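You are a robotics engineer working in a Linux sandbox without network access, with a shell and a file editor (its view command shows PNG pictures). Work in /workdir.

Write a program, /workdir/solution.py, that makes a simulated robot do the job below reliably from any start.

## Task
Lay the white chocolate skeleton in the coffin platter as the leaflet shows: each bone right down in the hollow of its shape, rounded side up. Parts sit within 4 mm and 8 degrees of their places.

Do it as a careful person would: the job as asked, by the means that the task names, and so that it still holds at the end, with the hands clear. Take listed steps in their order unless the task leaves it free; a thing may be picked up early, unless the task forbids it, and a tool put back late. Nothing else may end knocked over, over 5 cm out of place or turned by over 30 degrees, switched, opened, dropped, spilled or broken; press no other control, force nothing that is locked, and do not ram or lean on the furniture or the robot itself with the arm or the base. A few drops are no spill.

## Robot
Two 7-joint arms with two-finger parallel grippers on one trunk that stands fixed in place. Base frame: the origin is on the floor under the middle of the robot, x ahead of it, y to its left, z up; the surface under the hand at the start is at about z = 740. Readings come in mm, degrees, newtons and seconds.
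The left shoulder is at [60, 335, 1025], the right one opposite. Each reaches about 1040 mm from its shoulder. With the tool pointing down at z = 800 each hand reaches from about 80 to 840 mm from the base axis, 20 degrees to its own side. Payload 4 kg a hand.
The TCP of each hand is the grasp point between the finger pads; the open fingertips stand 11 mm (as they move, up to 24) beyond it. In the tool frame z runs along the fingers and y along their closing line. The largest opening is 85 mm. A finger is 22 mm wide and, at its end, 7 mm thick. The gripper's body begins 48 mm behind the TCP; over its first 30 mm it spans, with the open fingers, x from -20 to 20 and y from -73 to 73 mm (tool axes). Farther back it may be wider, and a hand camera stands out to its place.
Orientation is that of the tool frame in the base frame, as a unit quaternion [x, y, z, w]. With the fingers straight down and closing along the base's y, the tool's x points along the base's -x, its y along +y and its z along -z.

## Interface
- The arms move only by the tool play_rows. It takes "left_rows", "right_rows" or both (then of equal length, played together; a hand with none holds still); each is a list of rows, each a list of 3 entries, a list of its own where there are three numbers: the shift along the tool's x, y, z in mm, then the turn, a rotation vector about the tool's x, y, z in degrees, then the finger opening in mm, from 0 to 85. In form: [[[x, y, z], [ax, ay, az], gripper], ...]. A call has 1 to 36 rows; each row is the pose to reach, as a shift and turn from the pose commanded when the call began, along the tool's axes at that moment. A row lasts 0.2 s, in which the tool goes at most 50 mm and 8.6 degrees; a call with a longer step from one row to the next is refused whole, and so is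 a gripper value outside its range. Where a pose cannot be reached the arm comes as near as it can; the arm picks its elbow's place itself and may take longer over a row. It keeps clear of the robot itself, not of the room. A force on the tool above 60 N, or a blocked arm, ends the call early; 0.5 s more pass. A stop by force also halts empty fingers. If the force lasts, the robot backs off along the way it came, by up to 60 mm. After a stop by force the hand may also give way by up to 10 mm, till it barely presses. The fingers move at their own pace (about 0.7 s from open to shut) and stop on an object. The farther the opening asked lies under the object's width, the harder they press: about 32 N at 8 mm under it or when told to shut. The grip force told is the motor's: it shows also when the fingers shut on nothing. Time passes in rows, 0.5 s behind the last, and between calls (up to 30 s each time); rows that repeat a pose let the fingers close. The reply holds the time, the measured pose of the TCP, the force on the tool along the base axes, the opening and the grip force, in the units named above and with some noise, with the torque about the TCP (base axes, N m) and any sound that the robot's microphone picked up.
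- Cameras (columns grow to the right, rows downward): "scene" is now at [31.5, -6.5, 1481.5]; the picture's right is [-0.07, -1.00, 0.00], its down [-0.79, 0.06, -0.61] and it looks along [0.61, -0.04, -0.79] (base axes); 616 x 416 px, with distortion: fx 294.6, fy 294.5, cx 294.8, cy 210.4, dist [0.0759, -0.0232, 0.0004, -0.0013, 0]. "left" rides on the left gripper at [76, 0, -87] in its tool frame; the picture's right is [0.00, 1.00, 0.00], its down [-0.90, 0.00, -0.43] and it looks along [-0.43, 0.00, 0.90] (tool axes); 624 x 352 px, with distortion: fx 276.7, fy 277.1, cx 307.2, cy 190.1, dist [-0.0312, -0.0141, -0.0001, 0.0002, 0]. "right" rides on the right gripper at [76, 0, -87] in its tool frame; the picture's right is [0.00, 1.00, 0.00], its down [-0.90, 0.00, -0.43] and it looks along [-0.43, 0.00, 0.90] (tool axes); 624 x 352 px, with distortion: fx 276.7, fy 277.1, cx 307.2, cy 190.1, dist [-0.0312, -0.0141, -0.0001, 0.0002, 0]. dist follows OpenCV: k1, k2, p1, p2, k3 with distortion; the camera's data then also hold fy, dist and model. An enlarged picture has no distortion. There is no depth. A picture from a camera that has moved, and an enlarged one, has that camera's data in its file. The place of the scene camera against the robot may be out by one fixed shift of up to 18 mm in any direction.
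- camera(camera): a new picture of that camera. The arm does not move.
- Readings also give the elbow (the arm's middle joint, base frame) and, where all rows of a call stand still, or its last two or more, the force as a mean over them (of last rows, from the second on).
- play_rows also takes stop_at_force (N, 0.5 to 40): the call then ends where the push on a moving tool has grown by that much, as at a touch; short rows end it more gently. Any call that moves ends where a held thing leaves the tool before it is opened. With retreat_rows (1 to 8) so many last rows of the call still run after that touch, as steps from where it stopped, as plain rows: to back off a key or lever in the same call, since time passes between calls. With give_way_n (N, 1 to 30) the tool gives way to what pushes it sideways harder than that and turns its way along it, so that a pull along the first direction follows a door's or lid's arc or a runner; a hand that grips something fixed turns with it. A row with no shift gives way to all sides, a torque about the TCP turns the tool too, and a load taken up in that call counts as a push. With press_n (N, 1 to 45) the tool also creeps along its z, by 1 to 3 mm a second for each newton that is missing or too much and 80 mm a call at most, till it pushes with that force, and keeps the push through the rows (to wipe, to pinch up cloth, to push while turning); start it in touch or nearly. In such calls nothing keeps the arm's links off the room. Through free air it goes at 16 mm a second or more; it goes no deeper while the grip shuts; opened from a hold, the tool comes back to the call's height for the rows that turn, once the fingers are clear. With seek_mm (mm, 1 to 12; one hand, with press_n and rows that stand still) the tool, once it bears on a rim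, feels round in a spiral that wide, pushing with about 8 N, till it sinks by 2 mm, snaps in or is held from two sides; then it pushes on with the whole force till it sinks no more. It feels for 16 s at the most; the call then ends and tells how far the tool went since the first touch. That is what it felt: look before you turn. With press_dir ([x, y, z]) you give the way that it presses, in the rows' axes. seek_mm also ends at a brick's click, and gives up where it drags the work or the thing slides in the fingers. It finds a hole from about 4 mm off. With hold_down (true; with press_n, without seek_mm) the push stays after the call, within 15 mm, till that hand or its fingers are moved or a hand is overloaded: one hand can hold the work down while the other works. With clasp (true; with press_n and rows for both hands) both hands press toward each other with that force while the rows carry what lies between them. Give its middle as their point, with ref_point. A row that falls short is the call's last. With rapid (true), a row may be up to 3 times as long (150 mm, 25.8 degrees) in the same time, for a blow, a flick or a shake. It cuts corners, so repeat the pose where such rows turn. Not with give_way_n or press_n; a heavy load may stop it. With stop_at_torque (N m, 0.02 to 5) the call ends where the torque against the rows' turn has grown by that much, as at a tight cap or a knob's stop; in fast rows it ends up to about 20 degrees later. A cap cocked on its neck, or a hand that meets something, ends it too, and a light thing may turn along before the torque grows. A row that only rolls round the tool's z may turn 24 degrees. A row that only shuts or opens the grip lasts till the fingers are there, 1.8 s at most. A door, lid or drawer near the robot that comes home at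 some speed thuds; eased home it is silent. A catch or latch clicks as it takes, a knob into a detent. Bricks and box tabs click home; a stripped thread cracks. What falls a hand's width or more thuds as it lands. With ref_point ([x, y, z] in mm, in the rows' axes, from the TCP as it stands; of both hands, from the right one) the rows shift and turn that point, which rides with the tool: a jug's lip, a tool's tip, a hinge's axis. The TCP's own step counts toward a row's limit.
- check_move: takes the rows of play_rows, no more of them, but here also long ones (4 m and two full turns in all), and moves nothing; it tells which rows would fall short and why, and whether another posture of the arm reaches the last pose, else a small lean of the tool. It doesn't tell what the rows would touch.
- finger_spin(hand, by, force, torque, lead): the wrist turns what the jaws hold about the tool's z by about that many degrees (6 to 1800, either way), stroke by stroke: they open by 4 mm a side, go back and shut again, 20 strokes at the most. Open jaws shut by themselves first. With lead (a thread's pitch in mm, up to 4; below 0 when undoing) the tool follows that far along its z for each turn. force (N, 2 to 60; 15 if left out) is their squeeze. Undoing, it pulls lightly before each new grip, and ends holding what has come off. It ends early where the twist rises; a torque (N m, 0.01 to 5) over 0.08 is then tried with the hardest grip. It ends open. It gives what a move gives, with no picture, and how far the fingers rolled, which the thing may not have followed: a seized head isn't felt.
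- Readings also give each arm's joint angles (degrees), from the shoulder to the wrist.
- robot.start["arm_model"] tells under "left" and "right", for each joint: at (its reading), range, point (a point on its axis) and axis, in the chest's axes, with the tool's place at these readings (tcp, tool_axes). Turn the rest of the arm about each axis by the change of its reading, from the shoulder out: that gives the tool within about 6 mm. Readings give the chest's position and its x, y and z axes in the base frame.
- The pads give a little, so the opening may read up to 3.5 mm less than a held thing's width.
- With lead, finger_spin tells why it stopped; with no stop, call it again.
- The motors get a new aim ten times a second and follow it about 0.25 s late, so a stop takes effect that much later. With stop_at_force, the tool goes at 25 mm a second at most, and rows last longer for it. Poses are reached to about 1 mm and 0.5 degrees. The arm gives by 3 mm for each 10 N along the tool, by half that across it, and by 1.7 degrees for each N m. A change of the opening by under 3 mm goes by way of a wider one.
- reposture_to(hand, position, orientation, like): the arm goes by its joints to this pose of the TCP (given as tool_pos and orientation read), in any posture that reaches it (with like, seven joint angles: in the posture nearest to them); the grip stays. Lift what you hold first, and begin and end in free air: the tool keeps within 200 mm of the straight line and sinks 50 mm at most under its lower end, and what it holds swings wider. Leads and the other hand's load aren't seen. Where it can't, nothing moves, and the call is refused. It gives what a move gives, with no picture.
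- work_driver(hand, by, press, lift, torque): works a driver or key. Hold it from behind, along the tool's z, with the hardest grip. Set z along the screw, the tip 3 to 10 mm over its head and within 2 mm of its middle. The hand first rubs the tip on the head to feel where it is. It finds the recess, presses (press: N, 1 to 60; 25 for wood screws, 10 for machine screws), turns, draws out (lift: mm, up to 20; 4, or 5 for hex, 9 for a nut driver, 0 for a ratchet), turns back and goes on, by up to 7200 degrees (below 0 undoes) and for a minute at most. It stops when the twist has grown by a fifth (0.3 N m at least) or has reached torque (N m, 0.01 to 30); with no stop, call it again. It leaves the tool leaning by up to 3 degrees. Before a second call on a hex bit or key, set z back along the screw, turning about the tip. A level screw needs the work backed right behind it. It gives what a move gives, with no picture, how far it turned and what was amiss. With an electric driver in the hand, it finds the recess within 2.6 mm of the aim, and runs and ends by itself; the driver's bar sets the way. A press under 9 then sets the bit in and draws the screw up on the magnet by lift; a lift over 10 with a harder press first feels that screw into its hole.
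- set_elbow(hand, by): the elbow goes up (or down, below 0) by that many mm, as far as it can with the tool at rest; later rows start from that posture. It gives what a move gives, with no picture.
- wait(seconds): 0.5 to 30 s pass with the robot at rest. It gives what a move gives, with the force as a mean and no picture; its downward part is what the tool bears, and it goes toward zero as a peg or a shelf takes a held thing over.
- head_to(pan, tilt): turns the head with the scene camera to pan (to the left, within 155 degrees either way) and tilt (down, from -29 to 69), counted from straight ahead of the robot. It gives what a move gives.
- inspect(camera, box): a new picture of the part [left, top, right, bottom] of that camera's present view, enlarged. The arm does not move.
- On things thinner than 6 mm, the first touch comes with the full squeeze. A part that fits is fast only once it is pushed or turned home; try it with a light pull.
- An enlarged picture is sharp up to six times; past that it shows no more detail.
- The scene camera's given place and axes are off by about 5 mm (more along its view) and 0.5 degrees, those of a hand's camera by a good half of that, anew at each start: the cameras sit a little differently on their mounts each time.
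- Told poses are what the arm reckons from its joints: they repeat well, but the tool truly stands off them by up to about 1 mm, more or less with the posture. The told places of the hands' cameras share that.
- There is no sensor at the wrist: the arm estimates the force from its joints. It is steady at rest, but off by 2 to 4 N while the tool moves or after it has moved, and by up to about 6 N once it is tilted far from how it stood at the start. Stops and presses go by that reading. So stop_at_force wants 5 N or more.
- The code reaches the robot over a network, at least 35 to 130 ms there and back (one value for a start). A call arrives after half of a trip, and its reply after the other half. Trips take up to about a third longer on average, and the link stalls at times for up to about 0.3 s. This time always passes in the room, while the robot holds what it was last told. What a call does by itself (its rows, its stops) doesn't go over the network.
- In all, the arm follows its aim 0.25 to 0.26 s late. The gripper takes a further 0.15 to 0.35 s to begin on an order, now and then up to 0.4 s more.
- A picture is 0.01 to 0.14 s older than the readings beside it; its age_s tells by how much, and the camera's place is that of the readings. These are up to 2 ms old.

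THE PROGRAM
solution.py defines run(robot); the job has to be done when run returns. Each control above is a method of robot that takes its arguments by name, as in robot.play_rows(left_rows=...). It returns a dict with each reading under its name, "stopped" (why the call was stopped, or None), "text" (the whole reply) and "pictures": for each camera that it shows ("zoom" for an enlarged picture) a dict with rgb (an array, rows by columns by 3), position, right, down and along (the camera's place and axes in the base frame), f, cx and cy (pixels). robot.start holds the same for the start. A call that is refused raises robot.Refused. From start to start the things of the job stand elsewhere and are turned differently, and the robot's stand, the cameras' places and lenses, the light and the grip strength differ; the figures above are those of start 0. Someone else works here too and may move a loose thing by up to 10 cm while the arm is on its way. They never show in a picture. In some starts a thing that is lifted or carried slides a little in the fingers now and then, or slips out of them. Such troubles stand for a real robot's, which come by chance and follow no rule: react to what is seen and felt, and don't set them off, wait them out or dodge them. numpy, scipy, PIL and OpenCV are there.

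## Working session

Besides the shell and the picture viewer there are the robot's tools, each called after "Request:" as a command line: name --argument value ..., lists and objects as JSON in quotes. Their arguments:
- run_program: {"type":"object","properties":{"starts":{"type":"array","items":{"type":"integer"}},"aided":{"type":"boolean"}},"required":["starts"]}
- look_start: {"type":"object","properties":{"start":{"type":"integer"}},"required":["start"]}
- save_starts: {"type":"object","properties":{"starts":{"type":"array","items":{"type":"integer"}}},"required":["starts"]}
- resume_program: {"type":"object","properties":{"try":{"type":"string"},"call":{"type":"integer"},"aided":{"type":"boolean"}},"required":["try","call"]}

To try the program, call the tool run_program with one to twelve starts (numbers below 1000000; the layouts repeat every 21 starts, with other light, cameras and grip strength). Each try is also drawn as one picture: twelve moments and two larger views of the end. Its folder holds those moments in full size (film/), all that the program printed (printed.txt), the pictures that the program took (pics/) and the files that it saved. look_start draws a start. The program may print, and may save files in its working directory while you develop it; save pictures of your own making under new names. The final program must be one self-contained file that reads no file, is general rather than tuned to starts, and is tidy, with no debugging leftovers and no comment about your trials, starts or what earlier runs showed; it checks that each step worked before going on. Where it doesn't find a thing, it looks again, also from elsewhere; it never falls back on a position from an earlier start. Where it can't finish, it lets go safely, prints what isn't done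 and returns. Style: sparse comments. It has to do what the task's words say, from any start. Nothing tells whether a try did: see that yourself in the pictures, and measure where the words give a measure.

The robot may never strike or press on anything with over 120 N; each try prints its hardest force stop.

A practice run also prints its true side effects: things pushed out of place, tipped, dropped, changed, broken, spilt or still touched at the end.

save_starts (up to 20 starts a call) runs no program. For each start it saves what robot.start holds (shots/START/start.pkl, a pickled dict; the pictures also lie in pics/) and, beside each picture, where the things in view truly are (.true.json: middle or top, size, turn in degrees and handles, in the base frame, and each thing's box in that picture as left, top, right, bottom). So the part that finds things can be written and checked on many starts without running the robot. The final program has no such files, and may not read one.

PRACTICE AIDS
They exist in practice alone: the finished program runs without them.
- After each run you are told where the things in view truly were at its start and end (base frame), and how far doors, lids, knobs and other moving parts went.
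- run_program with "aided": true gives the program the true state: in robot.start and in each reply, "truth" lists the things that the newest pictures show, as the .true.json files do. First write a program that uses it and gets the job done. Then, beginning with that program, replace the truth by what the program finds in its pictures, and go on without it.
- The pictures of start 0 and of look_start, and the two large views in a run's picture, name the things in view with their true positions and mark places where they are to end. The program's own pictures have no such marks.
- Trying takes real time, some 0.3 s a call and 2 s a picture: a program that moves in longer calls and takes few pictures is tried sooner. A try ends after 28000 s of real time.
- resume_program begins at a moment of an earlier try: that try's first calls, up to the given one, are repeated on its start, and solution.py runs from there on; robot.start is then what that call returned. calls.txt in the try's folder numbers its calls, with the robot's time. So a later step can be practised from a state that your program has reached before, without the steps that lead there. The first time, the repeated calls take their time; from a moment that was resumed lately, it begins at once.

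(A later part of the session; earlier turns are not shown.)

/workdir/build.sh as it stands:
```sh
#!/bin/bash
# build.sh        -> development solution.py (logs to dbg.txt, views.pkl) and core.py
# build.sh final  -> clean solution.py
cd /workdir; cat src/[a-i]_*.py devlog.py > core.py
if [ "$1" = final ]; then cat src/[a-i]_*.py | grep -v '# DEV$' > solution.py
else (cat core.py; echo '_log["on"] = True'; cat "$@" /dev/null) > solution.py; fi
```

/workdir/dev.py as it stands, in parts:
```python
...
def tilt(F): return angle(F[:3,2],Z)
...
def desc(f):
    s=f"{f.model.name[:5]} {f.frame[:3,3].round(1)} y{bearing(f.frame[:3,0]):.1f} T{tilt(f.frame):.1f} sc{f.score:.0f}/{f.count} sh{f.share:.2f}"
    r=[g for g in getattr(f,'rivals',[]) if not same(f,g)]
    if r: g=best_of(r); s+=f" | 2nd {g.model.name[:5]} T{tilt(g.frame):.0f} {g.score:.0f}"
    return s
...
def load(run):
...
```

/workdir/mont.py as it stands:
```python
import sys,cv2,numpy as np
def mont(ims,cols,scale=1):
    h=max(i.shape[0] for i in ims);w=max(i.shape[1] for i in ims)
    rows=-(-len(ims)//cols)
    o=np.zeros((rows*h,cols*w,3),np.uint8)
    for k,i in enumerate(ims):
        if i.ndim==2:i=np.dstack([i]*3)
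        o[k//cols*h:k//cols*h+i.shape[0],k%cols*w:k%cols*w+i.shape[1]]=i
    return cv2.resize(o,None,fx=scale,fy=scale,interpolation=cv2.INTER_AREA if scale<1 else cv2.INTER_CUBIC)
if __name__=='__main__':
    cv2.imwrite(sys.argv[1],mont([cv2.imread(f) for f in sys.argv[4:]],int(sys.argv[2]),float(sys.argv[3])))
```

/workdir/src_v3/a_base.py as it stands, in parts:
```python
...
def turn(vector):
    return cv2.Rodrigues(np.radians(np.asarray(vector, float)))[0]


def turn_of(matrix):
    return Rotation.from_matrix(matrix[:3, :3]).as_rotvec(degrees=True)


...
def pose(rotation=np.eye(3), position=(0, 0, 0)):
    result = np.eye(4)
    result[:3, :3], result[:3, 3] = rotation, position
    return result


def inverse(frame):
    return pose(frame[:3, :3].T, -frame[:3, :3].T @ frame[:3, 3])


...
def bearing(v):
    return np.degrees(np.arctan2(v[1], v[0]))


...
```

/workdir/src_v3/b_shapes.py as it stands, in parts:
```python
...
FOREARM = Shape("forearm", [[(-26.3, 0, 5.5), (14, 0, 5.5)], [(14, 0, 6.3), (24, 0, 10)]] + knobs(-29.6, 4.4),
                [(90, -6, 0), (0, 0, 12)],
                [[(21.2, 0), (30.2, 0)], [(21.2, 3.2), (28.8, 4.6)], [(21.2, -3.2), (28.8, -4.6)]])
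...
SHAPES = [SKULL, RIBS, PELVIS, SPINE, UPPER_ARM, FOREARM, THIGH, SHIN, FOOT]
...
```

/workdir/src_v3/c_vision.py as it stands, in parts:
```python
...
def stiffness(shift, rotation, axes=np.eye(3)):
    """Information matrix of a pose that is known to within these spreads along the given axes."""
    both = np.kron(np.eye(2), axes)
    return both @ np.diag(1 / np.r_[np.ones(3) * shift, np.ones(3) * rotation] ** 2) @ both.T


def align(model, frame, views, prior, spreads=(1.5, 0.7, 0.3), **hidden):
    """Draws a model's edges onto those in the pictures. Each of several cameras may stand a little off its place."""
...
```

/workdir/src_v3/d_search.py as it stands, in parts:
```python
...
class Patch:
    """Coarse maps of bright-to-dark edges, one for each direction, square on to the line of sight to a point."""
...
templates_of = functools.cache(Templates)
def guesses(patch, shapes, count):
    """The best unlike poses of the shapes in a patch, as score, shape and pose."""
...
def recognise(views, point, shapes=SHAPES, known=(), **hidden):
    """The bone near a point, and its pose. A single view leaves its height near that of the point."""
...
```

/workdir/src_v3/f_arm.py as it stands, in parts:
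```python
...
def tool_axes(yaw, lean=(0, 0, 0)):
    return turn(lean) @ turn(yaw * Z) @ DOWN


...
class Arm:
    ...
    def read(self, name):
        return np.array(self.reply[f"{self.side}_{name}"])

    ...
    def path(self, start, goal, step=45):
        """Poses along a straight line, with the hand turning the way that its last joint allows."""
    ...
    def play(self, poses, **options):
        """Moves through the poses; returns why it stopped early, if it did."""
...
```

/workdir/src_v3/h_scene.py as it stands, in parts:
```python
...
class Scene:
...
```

```bash
cd /workdir && python odd.py '011_start15' '011_start17' | cut -c1-210; cat show.py; cat dev.py; cat t10.py
```

```text
== runs/011_start15
88 c47 FIT examine [26, 25, 27] upper arm bone [873.9 375.8 750.5] yaw 16.2 tilt 101.7 score -86/334 share 0.36 vote 6.67 | TRUE WRONG chocolate rib cage [9.9 1.8 -9.5] 131.0 0
88 c47 TROUBLE the rib cage is not where it was
221 c109 FIT pregrasp [56] pelvis [693.3 474.2 748. ] yaw -100.5 tilt 0.0 score -97/150 share 0.04 step [-0.11 -1.08 0. -0.01 -0.01 -0.46] | TRUE WRONG chocolate shin bone [-33.7 60.2 -12. ] 96.0 0
221 c109 TROUBLE the pelvis has moved
372 c192 FIT examine [90, 89, 91] shin bone [869.8 -293.7 744.4] yaw -101.4 tilt 71.2 score -163/351 share 0.29 2nd -174 vote -0.36 | TRUE WRONG chocolate upper arm bone [5.8 -6.7 -15.6] 103.0 0
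372 c192 TROUBLE the upper arm bone is not where it was
403 c208 FIT examine [102, 101, 103] upper arm bone [863.7 -286.5 759.8] yaw -77.2 tilt 0.0 score 321/324 share 0.97 vote 1.49 | TRUE ok [-0.3 0.5 -0.2] 103.0 0
409 c214 FIT examine [105, 104, 106] upper arm bone [863.4 -286.7 760.1] yaw 102.7 tilt 0.0 score 322/323 share 0.96 vote 1.8 | TRUE ok [-0.6 0.3 0.1] 103.0 0
537 c281 FIT examine [126, 125, 127] upper arm bone [419.2 8.9 747.1] yaw 29.6 tilt 0.0 score 151/332 share 0.72 vote 5.65 | TRUE WRONG chocolate forearm [-9.8 -5.1 -0.9] 30.0 0
582 c309 FIT examine [136, 135, 137] forearm [873.8 -284.4 737.9] yaw -90.1 tilt 91.4 score -61/500 share 0.43 2nd -67 vote 0.0 | TRUE WRONG chocolate thigh bone [77.8 -36.4 -22.1] -148.0 0
597 c316 FIT examine [139, 138, 140] forearm [633.4 78.9 761.9] yaw 100.5 tilt 72.6 score 24/151 share 0.67 2nd 3 vote 0.0 | TRUE ok [-11.6 0.9 -6.1] -90.0 0
597 c316 FIT examine [139, 138, 140] forearm [630.7 88.1 759.4] yaw -90.6 tilt 65.9 score 23/42 share 0.9 2nd 11 vote 0.72 | TRUE ok [-14.3 10.1 -8.6] -90.0 0
597 c316 FIT examine [139, 138, 140] forearm [774.4 107.8 756.5] yaw -96.0 tilt 72.6 score 21/41 share 0.78 2nd 19 vote 0.0 | TRUE WRONG chocolate upper arm bone [21.4 -32.2 -11.5] 90.0 0
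598 c316 FIT examine [139, 138, 140] forearm [624.5 129.9 755.7] yaw -79.8 tilt 109.4 score 22/47 share 0.98 2nd 11 vote 0.0 | TRUE WRONG chocolate upper arm bone [-23.5 -10.1 -12.3] 90.0 0
598 c316 FIT examine [139, 138, 140] forearm [771.6 117.2 755.6] yaw -92.8 tilt 98.7 score 14/80 share 0.65 2nd 8 vote 0.0 | TRUE WRONG chocolate upper arm bone [18.6 -22.8 -12.4] 90.0 0
599 c316 FIT examine [139, 138, 140] forearm [711.9 195.5 747.1] yaw -108.4 tilt 90.0 score 34/110 share 0.68 vote 0.0 | TRUE WRONG chocolate skull [11.9 -3.5 -20.9] -90.0 0
608 c322 FIT examine [142, 141, 143] pelvis [629.7 106.3 753.6] yaw 123.5 tilt 84.2 score 13/47 share 0.66 2nd 12 vote -1.6 | TRUE WRONG chocolate forearm [-15.3 28.3 -14.4] -90.0 0
619 c328 FIT examine [145, 144, 146] forearm [628.3 91.1 753.2] yaw 93.9 tilt 70.7 score 0/0 share 0.0 2nd 0 vote 0.0 | TRUE ok [-16.7 13.1 -14.8] -90.0 0
619 c328 FIT examine [145, 144, 146] forearm [772.8 95.5 766. ] yaw -92.7 tilt 114.1 score 52/349 share 0.63 2nd 46 vote 0.0 | TRUE WRONG chocolate upper arm bone [19.8 -44.5 -2. ] 90.0 0
620 c328 FIT examine [145, 144, 146] forearm [770.5 81.1 764.9] yaw 88.9 tilt 102.3 score 39/160 share 0.67 2nd -8 vote 0.0 | TRUE WRONG chocolate upper arm bone [17.5 -58.9 -3.1] 90.0 0
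620 c328 FIT examine [145, 144, 146] forearm [773.7 104.7 757.5] yaw -84.0 tilt 69.6 score 9/94 share 0.55 2nd -23 vote 0.0 | TRUE WRONG chocolate upper arm bone [20.7 -35.3 -10.5] 90.0 0
620 c328 FIT examine [145, 144, 146] forearm [699.7 13.2 750.2] yaw 87.7 tilt 87.9 score 10/59 share 0.63 2nd 8 vote 0.0 | TRUE WRONG chocolate pelvis [-1.3 -44.8 -17.8] -90.0 0
621 c328 FIT examine [145, 144, 146] forearm [633.8 78.8 764.2] yaw -87.9 tilt 111.1 score 49/303 share 0.63 2nd 8 vote -3.5 | TRUE ok [-11.2 0.8 -3.8] -90.0 0
637 c335 FIT examine [148, 147, 149] forearm [704.5 9.6 759.9] yaw 102.2 tilt 87.4 score 6/34 share 0.68 2nd -2 vote 0.0 | TRUE WRONG chocolate pelvis [3.5 -48.4 -8.1] -90.0 0
638 c335 FIT examine [148, 147, 149] forearm [714.5 -124.4 754.6] yaw 163.5 tilt 146.9 score 5/104 share 0.61 2nd 1 vote -0.79 | TRUE WRONG chocolate thigh bone [-81.5 123.6 -5.4] -148.0 0
638 c335 FIT examine [148, 147, 149] forearm [680.3 -119.3 756.2] yaw 179.3 tilt 162.5 score 27/97 share 0.75 2nd 1 vote -2.03 | TRUE WRONG chocolate shin bone [60.3 147.7 -3.8] -69.0 0
639 c335 FIT examine [148, 147, 149] forearm [722.9 -123.2 755.6] yaw 12.0 tilt 148.3 score 27/129 share 0.74 2nd 9 vote -0.24 | TRUE WRONG chocolate thigh bone [-73.1 124.8 -4.4] -148.0 0
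639 c335 FIT examine [148, 147, 149] forearm [702.7 -121.5 754.2] yaw 2.1 tilt 110.1 score 9/36 share 0.92 2nd 6 vote 0.0 | TRUE WRONG chocolate thigh bone [-93.3 126.5 -5.8] -148.0 0
639 c335 FIT examine [148, 147, 149] forearm [746.1 -88.8 763. ] yaw 78.6 tilt 59.8 score 2/110 share 0.59 2nd -72 vote 1.15 | TRUE WRONG chocolate pelvis [45.1 -146.8 -5. ] -90.0 0
648 c341 FIT examine [151, 150, 152] skull [724.7 -124.9 747.5] yaw 9.2 tilt 111.7 score 36/53 share 0.83 2nd 28 vote 13.09 | TRUE WRONG chocolate thigh bone [-71.3 123.1 -12.5] -148.0 0
653 c345 FIT examine [151, 150, 152, 153, 154] skull [722.7 -124.6 747.5] yaw 6.5 tilt 110.4 score 60/95 share 0.83 2nd 33 vote 20.06 | TRUE WRONG chocolate thigh bone [-73.3 123.4 -12.5] -148.0 0
700 c385 TROUBLE no forearm was found
756 c422 FIT examine [190, 189, 191] thigh bone [664.4 290.7 760.3] yaw -98.7 tilt 0.2 score 192/451 share 0.66 vote 8.59 | TRUE ok [0.4 0.7 0.3] -99.0 0
756 c422 TROUBLE the thigh bone is not where it was
777 c437 FIT examine [201, 200, 202] upper arm bone [664.9 299.6 761.6] yaw 82.4 tilt 8.6 score 12/327 share 0.55 2nd -139 vote 0.55 | TRUE WRONG chocolate thigh bone [0.9 9.6 1.6] -99.0 0
777 c437 TROUBLE the thigh bone is not where it was
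== runs/011_start17
# show.py RUN COLS SCALE view numbers... : pictures with all fits drawn
from dev import *
import sys
V,F=load(sys.argv[1]); ims=[]
for n in sys.argv[4:]:
    raw=n.endswith('r'); n=int(n.rstrip('r'))
    i=np.ascontiguousarray(V[n].rgb[:,:,::-1])
    for f in F:
        if n in f['views'] and f['tag']!='slid' and not raw: i=draw(V[n],MODELS[f['name']],f['frame'],i)
    ims.append(label(i,str(n)))
cv2.imwrite('pics/show.png',mont(ims,int(sys.argv[2]),float(sys.argv[3])))
import pickle,cv2,numpy as np
from mont import mont
from explib import Rz
def proj(p,P):
    M=np.array([p['right'],p['down'],p['along']]); q=(P-p['position'])@M.T
    x=q[...,0]/q[...,2]; y=q[...,1]/q[...,2]
    if 'dist' in p:
        k1,k2,p1,p2,k3=p['dist']; r=x*x+y*y; g=1+k1*r+k2*r*r+k3*r**3
        x,y=x*g+2*p1*x*y+p2*(r+2*x*x),y*g+p1*(r+2*y*y)+2*p2*x*y
    return np.stack([p['cx']+p['f']*x,p['cy']+p.get('fy',p['f'])*y],-1)
def rect(p,c,yaw,hx,hy,s):
    X,Y=np.meshgrid(np.arange(-hx*s,hx*s+1)/s,-np.arange(-hy*s,hy*s+1)/s)
    P=np.stack([X,Y,0*X],-1)@Rz(yaw).T+c
    return cv2.remap(p['rgb'][:,:,::-1],proj(p,P).astype('f4'),None,cv2.INTER_CUBIC)
def grid(i,hx,hy,s,st=5):
    o=i.copy()
    for x in range(-(hx//st)*st,hx+1,st): cv2.line(o,((x+hx)*s,0),((x+hx)*s,9999),(255,0,0) if x==0 else (0,160,0),1)
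    for x in range(-(hy//st)*st,hy+1,st): cv2.line(o,(0,(x+hy)*s),(9999,(x+hy)*s),(255,0,0) if x==0 else (0,160,0),1)
    return cv2.addWeighted(i,.65,o,.35,0)
from core import *
BY={'chocolate '+s.name:s for s in SHAPES}
def draw(v,model,frame,img=None,sc=1,**hid):
    i=cv2.resize(v.rgb[:,:,::-1],None,fx=sc,fy=sc,interpolation=cv2.INTER_CUBIC) if img is None else img
    t=Traces(v,model,frame,3.0,**hid)
    if t.count:
        for p,e in zip(t.pixels,t.evidence()):
            cv2.circle(i,tuple((((p+.5)*sc-.5)*16).astype(int).tolist()),14,(0,255,0) if e>0 else (0,0,255),-1,cv2.LINE_AA,4)
    return i
def label(i,s):
    i=np.ascontiguousarray(i); cv2.putText(i,s,(4,16),0,.55,(0,0,0),3); cv2.putText(i,s,(4,16),0,.55,(255,255,0),1); return i
np.set_printoptions(precision=2,suppress=True,linewidth=160)
import time
def tp(st,h): return pose(Rotation.from_quat(st[h+'_orientation']).as_matrix(),st[h+'_tool_pos'])
def tilt(F): return angle(F[:3,2],Z)
def same(f,g): return f.model is g.model and min(apart(f.frame,g.frame@t)[1] for t in g.model.twins)<40
def desc(f):
    s=f"{f.model.name[:5]} {f.frame[:3,3].round(1)} y{bearing(f.frame[:3,0]):.1f} T{tilt(f.frame):.1f} sc{f.score:.0f}/{f.count} sh{f.share:.2f}"
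    r=[g for g in getattr(f,'rivals',[]) if not same(f,g)]
    if r: g=best_of(r); s+=f" | 2nd {g.model.name[:5]} T{tilt(g.frame):.0f} {g.score:.0f}"
    return s
MODELS={s.name:s for s in SHAPES}; MODELS.update(platter=PLATTER,board=BOARD,leaflet=LEAFLET)
class Lazy:
    def __init__(s,raw): s.raw=raw; s.c={}
    def __len__(s): return len(s.raw)
    def __getitem__(s,k):
        if k not in s.c:
            if len(s.c)>40: s.c.clear()
            v=View.__new__(View); v.__dict__.update(s.raw[k]); v.rgb=cv2.imdecode(v.png,1)
            v.log=np.log(cv2.GaussianBlur(v.rgb.astype(np.float32),(0,0),0.7)+15); s.c[k]=v
        return s.c[k]
def load(run):
    import glob
    V,F=[],[]
    with open(glob.glob(f'/workdir/runs/{run}')[0]+'/views.pkl','rb') as f:
        while True:
            try: k,d=pickle.load(f)
            except EOFError: break
            (V if k=='view' else F).append(d)
    return Lazy(V),F
def crop(v,frame,rad,size=400,model=None,aspect=1.0):
    c=v.project(frame[None,:3,3])[0]; r=rad*v.focal/((frame[:3,3]-v.eye)@v.frame[:3,2]); k=size/2/r
    M=np.array([[k,0,size/2-k*c[0]],[0,k,size*aspect/2-k*c[1]]])
    i=cv2.warpAffine(v.rgb[:,:,::-1],M,(size,int(size*aspect)),flags=cv2.INTER_CUBIC)
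    if model is not None:
        t=Traces(v,model,frame,3.0)
        if t.count:
            for p,e in zip(t.pixels,t.evidence()): cv2.circle(i,tuple(((M@np.r_[p,1])*16).astype(int).tolist()),18,(0,255,0) if e>0 else (0,0,255),-1,cv2.LINE_AA,4)
    return i
from dev import *
def scene_of(V,F,upto=10**9):
    s=Scene.__new__(Scene); s.bones=[]; s.held=None; s.blanks=[]; s.leads=[]
    for f in F:
        if f['tag']=='survey' and f['views'][0]<upto: setattr(s,f['name'],f['frame'])
        if f['tag']=='check' and f['views'][0]<upto and f['name']!='platter' and all(apart(b.frame,f['frame'])[0]>9 for b in s.bones):
            b=Bone(MODELS[f['name']],f['frame']); b.hollow=HOLLOWS[0]; s.bones.append(b)
    s.table=s.platter[2,3]-26
    return s
if __name__=='__main__':
  import sys,core
  rng=np.random.default_rng(0)
  for run in sys.argv[1:]:
    V,F=load(run); false=[]; sh=[]
    for f in F:
        if f['tag']=='examine' and f['name']!='board':
            s=scene_of(V,F,f['views'][0]); vs=[V[n] for n in f['views']]; s.bones=[b for b in s.bones if apart(b.frame,f['frame'])[0]>9]
            t=min([t for t in vs[0].truth if 'choc' in t['name']],key=lambda t:np.linalg.norm(t['centre']-f['frame'][:3,3]))
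            g=s.identify(vs,f['frame'][:3,3]+rng.uniform(-4,4,3))
            if g: sh.append(round(float(g.share),2))
            if not g or g.share<.85 or abs(tilt(g.frame)-t['tilt'])>3 or g.model.name not in t['name']: print(f['views'],g and desc(g),g and round(side_vote(g,vs),1),t['name'],t['centre'],t['tilt'])
            p=f['frame'][:3,3]+vs[0].tool[:3,1]*65*rng.choice([-1,1])
            if min(np.linalg.norm(t['centre']-p) for t in vs[0].truth)>45: g=recognise(vs,p); false.append((round(float(g.share),2),round(g.score)))
    print(run,sorted(sh),'false',sorted(false)[-6:])
```

```bash
cd /workdir && python show.py 011_start14 3 0.8 39r 38r 40r 83r 82r 84r 83 82 84
```

```text
(no output)
```

View /workdir/pics/show.png

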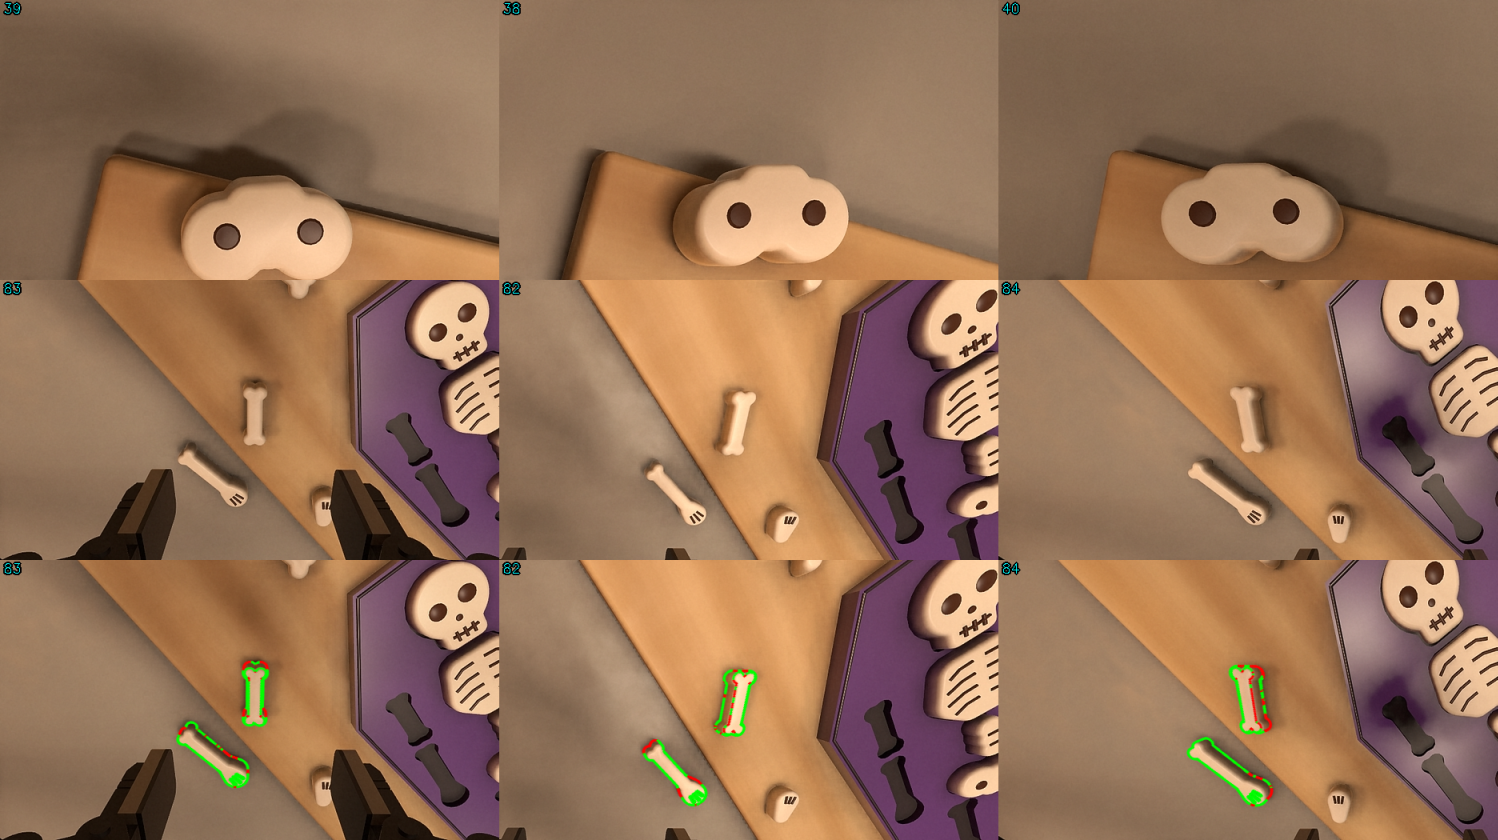

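```bash
cd /workdir && python show.py 011_start15 3 0.8 26r 25r 27r 90r 89r 91r 126 125 127 190r 189r 191r; grep -n "forearm" runs/011_start15/dbg.txt | sed 's/  */ /g' | cut -c1-230 | sed -n '8,26p'
```

```text
246:384 c199 FIT spot [97] forearm [590.6 374. 756.5] yaw 20.4 tilt 1.4 score 111/165 share 0.87 2nd 45 size 222 tries 1 | TRUE ok [ 2.6 2. -3.5] 20.0 0
285:444 c235 FIT recognise [112, 111, 113] forearm [ 510.5 -239.4 749. ] yaw -94.1 tilt 89.0 score 535/540 share 0.96 2nd 447 | TRUE ok [-0.5 0.6 0. ] -94.0 90
286:444 c235 FIT examine [112, 111, 113] forearm [ 510.6 -239.4 749. ] yaw -94.1 tilt 90.0 score 541/541 share 0.97 vote 28.88 | TRUE ok [-0.4 0.6 -0. ] -94.0 90
289:450 c239 FIT recognise [112, 111, 113, 114, 115] forearm [ 510.5 -239.4 749.1] yaw -94.1 tilt 89.0 score 953/957 share 0.96 2nd 727 | TRUE ok [-0.5 0.6 0.1] -94.0 90
290:450 c239 FIT examine [112, 111, 113, 114, 115] forearm [ 510.6 -239.4 749.1] yaw -94.1 tilt 90.0 score 959/958 share 0.97 vote 61.35 | TRUE ok [-0.4 0.6 0.1] -94.0 90
291:451 c239 plan forearm right width 16.0 gap 3 cost 3.26 hold [ 0. 0. 22.25] pick -94.07 [ 0. 0.02 -0. ] place [428.68 12.93 773.22] -94.07 [ 2.32 -0.17 0. ] False
293:459 c241 FIT pregrasp [116] forearm [ 511. -240.2 749.1] yaw -94.1 tilt 90.0 score 138/127 share 1.0 step [ 0.44 -0.83 0.01 0.06 0.01 -0.03] | TRUE ok [ 0. -0.2 0.1] -94.0 90
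298:471 c246 FIT held [117] forearm [428.7 13. 772.6] yaw -93.9 tilt 89.7 score 51/89 share 0.81 step [-0.11 -0.17 -0.05 -0.02 -0.49 -0.01] | TRUE ok [-0.3 -0. -0.4] -94.0 90
299:472 c246 FIT slid [117] forearm [428.6 12.1 774. ] yaw -93.9 tilt 89.7 score 51/89 share 0.8 step [ 0.71 -0.13 -1.53 -0.01 0.78 -0.03] | TRUE ok [-0.4 -0.9 1. ] -94.0 90
304:478 c250 plan forearm right width 68.0 gap 6 cost 39.85 hold [ 0. 0. 14.85] pick 175.93 [ -2.49 -34.91 0. ] place [423.55 22.84 760.89] -60.0 [-38.97 -22.5 0. ] False
309:493 c257 FIT recognise [119, 118, 120] forearm [427.9 13.6 749.5] yaw -93.7 tilt 89.2 score 467/470 share 0.96 2nd 431 | TRUE ok [-1.1 -0.4 0.5] -94.0 90
310:493 c257 FIT examine [119, 118, 120] forearm [427.9 13.6 749.6] yaw -93.7 tilt 90.0 score 472/475 share 0.96 vote 0.0 | TRUE ok [-1.1 -0.4 0.6] -94.0 90
313:501 c261 FIT recognise [119, 118, 120, 121, 122] forearm [428. 13.9 749.3] yaw -93.7 tilt 89.1 score 877/889 share 0.96 2nd 705 | TRUE ok [-1. -0.1 0.3] -94.0 90
314:501 c261 FIT examine [119, 118, 120, 121, 122] forearm [428. 13.9 749.3] yaw -93.7 tilt 90.0 score 881/893 share 0.96 vote 23.22 | TRUE ok [-1. -0.1 0.3] -94.0 90
315:501 c261 plan forearm right width 68.0 gap 6 cost 41.65 hold [ 0. 0. 16.07] pick 176.93 [ -4.05 -29.81 0. ] place [422.65 24.4 760.72] -60.0 [-43.28 -24.99 0. ] False
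317:507 c263 FIT pregrasp [123] forearm [427.2 14. 749.1] yaw -93.7 tilt 90.0 score 172/182 share 0.95 step [-0.83 0.08 -0.02 -0.02 -0.05 -0.02] | TRUE ok [-1.8 -0. 0.1] -94.0 90
324:522 c270 FIT held [124] forearm [429.2 13.3 772.7] yaw 29.8 tilt 10.2 score 171/176 share 0.94 step [-0.15 0.06 0.1 0.02 -0.31 -0.01] | TRUE ok [-0.8 0.3 0.7] 30.0 10
325:522 c270 FIT slid [124] forearm [429.5 13.1 771.5] yaw 29.9 tilt 10.7 score 178/177 share 0.97 step [-0.86 -0.14 1.08 0.05 -0.72 -0.05] | TRUE ok [-0.5 0.1 -0.5] 30.0 10
330:526 c274 plan forearm left width 11.0 gap 6 cost 0.14 hold [ 0. 0. 22.95] pick -150.0 [ 0. 0. -0.] place [644.89 84.34 791.64] 89.99 [-0. 0. 0.] True
```

View /workdir/pics/show.png

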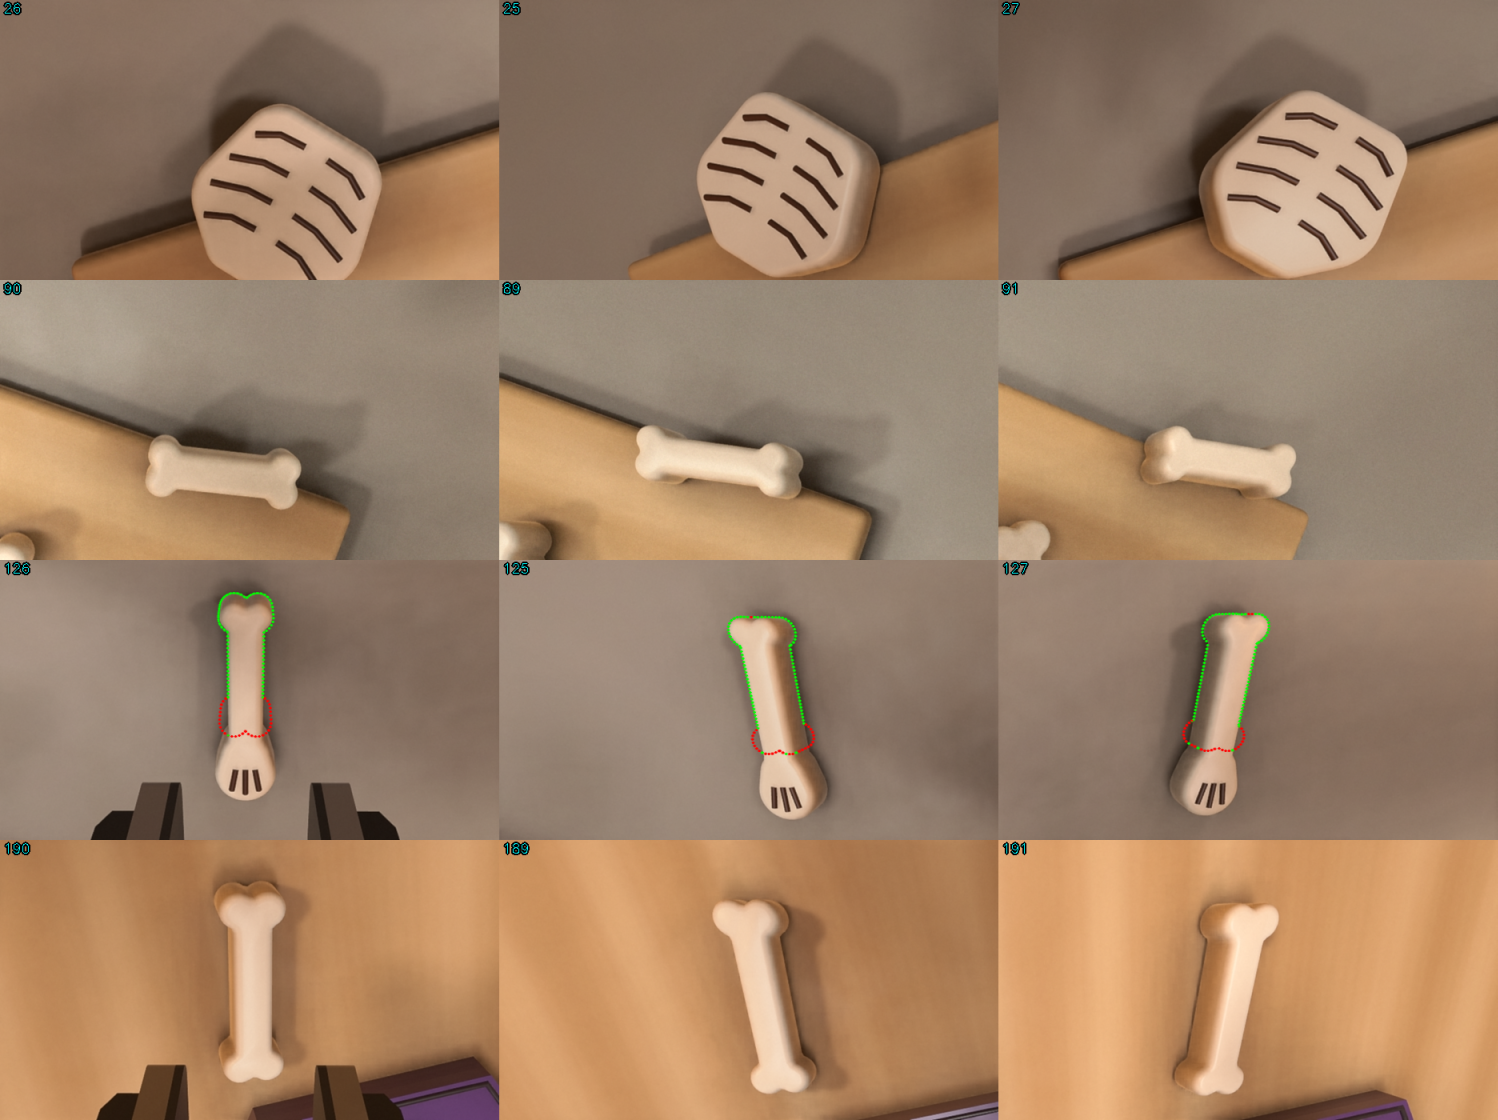

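```bash
cd /workdir && cat > exp1.py <<'EOF'
def run(robot):
    scene = Scene(robot)
    arm = scene.arms[0]
    arm.play(arm.path(arm.tool, arm.home))
    def chk(goal):
        route = arm.path(arm.tool, goal)
        steps = [inverse(arm.aim) @ f for f in route]
        rows = [[s[:3, 3].round(3).tolist(), turn_of(s).round(3).tolist(), 85.0] for s in steps]
        t=_time.time(); r = robot.check_move(left_rows=rows)
        print(round(_time.time()-t,2), len(rows), {k: (v if k != "pictures" else len(v)) for k, v in r.items() if 'left' not in k and 'right' not in k})
    chk(pose(tool_axes(-30), (600, 200, 950)))
    chk(pose(tool_axes(-30), (600, -60, 930)))
    chk(pose(tool_axes(-30), (1100, -60, 930)))
    print(arm.read("joint angles"))
    try:
        r = robot.reposture_to(hand="left", position=arm.home[:3, 3].tolist(), like=[-35, 7, 0, 108, 0, 65, 75], orientation=Rotation.from_matrix(arm.home[:3, :3]).as_quat().tolist())
        print(r["text"][:200], r["left_joint angles"], r["t"], r["left_tool_pos"])
    except robot.Refused as e:
        print("refused", e)
EOF
./build.sh exp1.py
```

```text
(no output)
```

Request:
run_program --starts '[5]' --aided true

```text
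start 5: the program ran to its end; ended at 10 s after 5 calls; force stops 0; side effects: none; picture: runs/012_start5/film.png
truly, at the start (base frame, mm): coffin platter middle [700.0, 6.0, 759.0], turned -90.0 degrees; chocolate skull middle [515.0, -60.0, 755.0], turned 173.0 degrees; chocolate rib cage middle [875.0, 271.0, 757.0], turned 26.0 degrees; chocolate spine middle [853.0, -14.0, 760.0], turned -127.0 degrees; chocolate pelvis middle [499.0, 126.0, 748.0], turned -7.0 degrees; chocolate upper arm bone middle [561.0, 113.0, 760.0], turned 21.0 degrees; chocolate upper arm bone middle [774.0, -376.0, 760.0], turned -134.0 degrees; chocolate forearm middle [535.0, 47.0, 760.0], turned 14.0 degrees; chocolate forearm middle [738.0, 431.0, 748.0], turned -4.0 degrees; chocolate thigh bone middle [889.0, -258.0, 748.0], turned -84.0 degrees; chocolate thigh bone middle [688.0, 237.0, 760.0], turned -45.0 degrees; chocolate shin bone middle [786.0, 305.0, 760.0], turned -50.0 degrees; chocolate shin bone middle [637.0, -303.0, 760.0], turned 29.0 degrees; chocolate foot middle [664.0, 409.0, 754.0], turned 119.0 degrees; chocolate foot middle [730.0, -400.0, 748.0], turned -163.0 degrees
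truly, at the end (base frame, mm): coffin platter middle [700.0, 6.0, 759.0], turned -90.0 degrees; chocolate skull middle [515.0, -60.0, 755.0], turned 173.0 degrees; chocolate rib cage middle [875.0, 271.0, 757.0], turned 26.0 degrees; chocolate spine middle [853.0, -14.0, 760.0], turned -127.0 degrees; chocolate pelvis middle [499.0, 126.0, 748.0], turned -7.0 degrees; chocolate upper arm bone middle [561.0, 113.0, 760.0], turned 21.0 degrees; chocolate upper arm bone middle [774.0, -376.0, 760.0], turned -134.0 degrees; chocolate forearm middle [535.0, 47.0, 760.0], turned 14.0 degrees; chocolate forearm middle [738.0, 431.0, 748.0], turned -4.0 degrees; chocolate thigh bone middle [889.0, -258.0, 748.0], turned -84.0 degrees; chocolate thigh bone middle [688.0, 237.0, 760.0], turned -45.0 degrees; chocolate shin bone middle [786.0, 305.0, 760.0], turned -50.0 degrees; chocolate shin bone middle [637.0, -303.0, 760.0], turned 29.0 degrees; chocolate foot middle [664.0, 409.0, 754.0], turned 119.0 degrees; chocolate foot middle [730.0, -400.0, 748.0], turned -163.0 degrees
.0], 'size': [366.0, 176.0, 14.0], 'yaw': -90.0, 'tilt': 0, 'foot_top_z': [752.0, 766.0]}, {'name': 'chocolate skull', 'centre': [515.0, -60.0, 755.0], 'size': [51.0, 44.0, 16.0], 'yaw': 173.0, 'tilt': 16, 'foot_top_z': [739.0, 770.0]}, {'name': 'chocolate rib cage', 'centre': [875.0, 271.0, 757.0], 'size': [50.0, 52.0, 16.0], 'yaw': 26.0, 'tilt': 22, 'foot_top_z': [737.0, 777.0]}, {'name': 'chocolate spine', 'centre': [853.0, -14.0, 760.0], 'size': [33.0, 15.0, 16.0], 'yaw': -127.0, 'tilt': 0, 'foot_top_z': [752.0, 768.0]}, {'name': 'chocolate pelvis', 'centre': [499.0, 126.0, 748.0], 'size': [30.0, 50.0, 16.0], 'yaw': -7.0, 'tilt': 0, 'foot_top_z': [740.0, 756.0]}, {'name': 'chocolate upper arm bone',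 'centre': [561.0, 113.0, 760.0], 'size': [44.0, 17.0, 16.0], 'yaw': 21.0, 'tilt': 0, 'foot_top_z': [752.0, 768.0]}, {'name': 'chocolate upper arm bone', 'centre': [774.0, -376.0, 760.0], 'size': [44.0, 17.0, 16.0], 'yaw': -134.0, 'tilt': 0, 'foot_top_z': [752.0, 768.0]}, {'name': 'chocolate forearm', 'centre': [535.0, 47.0, 760.0], 'size': [68.0, 20.0, 16.0], 'yaw': 14.0, 'tilt': 0, 'foot_top_z': [752.0, 768.0]}, {'name': 'chocolate forearm', 'centre': [738.0, 431.0, 748.0], 'size': [68.0, 20.0, 16.0], 'yaw': -4.0, 'tilt': 180, 'foot_top_z': [740.0, 756.0]}, {'name': 'chocolate thigh bone', 'centre': [889.0, -258.0, 748.0], 'size': [64.0, 20.0, 16.0], 'yaw': -84.0, 'tilt': 0, 'foot_top_z': [740.0, 756.0]}, {'name': 'chocolate thigh bone', 'centre': [688.0, 237.0, 760.0], 'size': [64.0, 20.0, 16.0], 'yaw': -45.0, 'tilt': 0, 'foot_top_z': [752.0, 768.0]}, {'name': 'chocolate shin bone', 'centre': [786.0, 305.0, 760.0], 'size': [54.0, 17.0, 16.0], 'yaw': -50.0, 'tilt': 0, 'foot_top_z': [752.0, 768.0]}, {'name': 'chocolate shin bone', 'centre': [637.0, -303.0, 760.0], 'size': [54.0, 17.0, 16.0], 'yaw': 29.0, 'tilt': 0, 'foot_top_z': [752.0, 768.0]}, {'name': 'chocolate foot', 'centre': [664.0, 409.0, 754.0], 'size': [30.0, 19.0, 16.0], 'yaw': 119.0, 'tilt': 39, 'foot_top_z': [737.0, 772.0]}, {'name': 'chocolate foot', 'centre': [730.0, -400.0, 748.0], 'size': [30.0, 19.0, 16.0], 'yaw': -163.0, 'tilt': 90, 'foot_top_z': [736.0, 761.0]}], 'pictures': 0}
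[ 76.8 -22.8  93.4 110.3  24.   70.   48.1]
t: 9.9
left_tool_pos: [330.5, 520.2, 1000.2]
left_orientation: [0.939, -0.344, 0.0, 0.0]
left_ft_force: [1.7, 0.0, 0.7]
left_ft_torque: [0.06, 0.28, 0.07]
left_opening: 85.2
left_gripper_force: 0.0
le [-33.6, 6.2, 1.9, 108.9, -0.2, 65.0, 75.8] 9.9 [330.5, 520.2, 1000.2]
```

```bash
cd /workdir && sed "s/'truth'.*//" runs/012_start5/printed.txt | head -3 | cut -c1-1200; grep -h "reach" runs/011_start5/dbg.txt | head -1 | cut -c150-700
```

```text
0.09 10 {'stopped': None, 'text': 'every row is in reach', 'every row is in reach': '', 
0.28 15 {'stopped': None, 'text': 'left hand would fall short: row 13, 14, 15 (row 13: joint 1 at its end (1 is at the shoulder); short by 43.0 mm and 0.0 degrees; another posture of the arm reaches the last pose)', 
0.3 22 {'stopped': None, 'text': 'left hand would fall short: row 12, 13, 14, 15, 16, 17, 18, 19, 20, 21, 22 (row 12: joint 1 at its end (1 is at the shoulder); short by 32.0 mm and 0.0 degrees; no clear posture reaches the last pose from here)', 
.1 16.4 None ['left hand out of reach, approached as far as the arm can: row 4 (row 4: joint 1 at its end (1 is at the shoulder); short by 15.0 mm and 0.0 degrees)']
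```

```bash
cd /workdir && cat > t11.py <<'EOF'
from t10 import *
V,F=load('011_start15'); vs=[V[n] for n in (126,125,127)]
p=np.array([429.,14,748])
for s in SHAPES: templates_of(s)
t=time.time(); P=Patch(vs[0],p); print('patch',time.time()-t)
t=time.time(); G=guesses(P,SHAPES,54); print('guess',time.time()-t)
for i,(sc,s,f) in enumerate(G):
    if i<16 or s is FOREARM: print(i,round(sc,2),s.name,f[:3,3].round(),round(bearing(f[:3,0])),round(tilt(f)))
t=time.time(); g=align(G[0][1],G[0][2],vs,stiffness(10,12),(1.5,.8,.4)); print('align',time.time()-t,desc(g))
g=align(FOREARM,pose(turn(30*Z),p),vs,stiffness(10,12),(1.5,.8,.4)); print(desc(g))
t=time.time(); g=recognise(vs,p); print('rec',time.time()-t,desc(g))
m=P.maps.max(0); cv2.imwrite('pics/show.png',cv2.resize(((m+.35)*255).astype('u1'),None,fx=6,fy=6,interpolation=0))
EOF
python t11.py
```

```text
patch 0.03646135330200195
guess 0.15261101722717285
0 3.41 forearm [430.  15. 749.] 30 156
1 3.2 shin bone [427.  13. 747.] -152 156
2 2.97 forearm [429.  14. 748.] 30 4
3 2.95 thigh bone [429.  14. 748.] -150 156
4 2.5 forearm [428.  13. 747.] -150 156
5 2.3 upper arm bone [422.  10. 744.] 28 156
6 2.28 thigh bone [428.  13. 747.] 30 24
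7 1.82 skull [427.  13. 747.] -150 90
8 1.79 rib cage [425.  12. 746.] 30 90
9 1.72 skull [425.  12. 746.] 30 90
10 1.72 shin bone [427.  13. 747.] 30 90
11 1.71 rib cage [425.  12. 746.] -150 90
12 1.7 thigh bone [430.  15. 749.] -150 90
13 1.7 upper arm bone [422.  10. 744.] -152 24
14 1.68 pelvis [425.  12. 746.] -151 90
15 1.65 skull [427.  13. 747.] -150 90
16 1.64 forearm [428.  13. 747.] -150 90
22 1.56 forearm [437.  19. 752.] 34 94
27 1.48 forearm [429.  14. 748.] 30 90
align 0.03944540023803711 forea [429.3  14.5 747.3] y29.8 T155.9 sc-340/721 sh0.33
forea [429.6  14.8 747.2] y29.7 T0.4 sc572/554 sh0.98
rec 1.1128830909729004 forea [429.6  14.8 747.2] y29.7 T0.4 sc572/554 sh0.98 | 2nd forea T180 149
```

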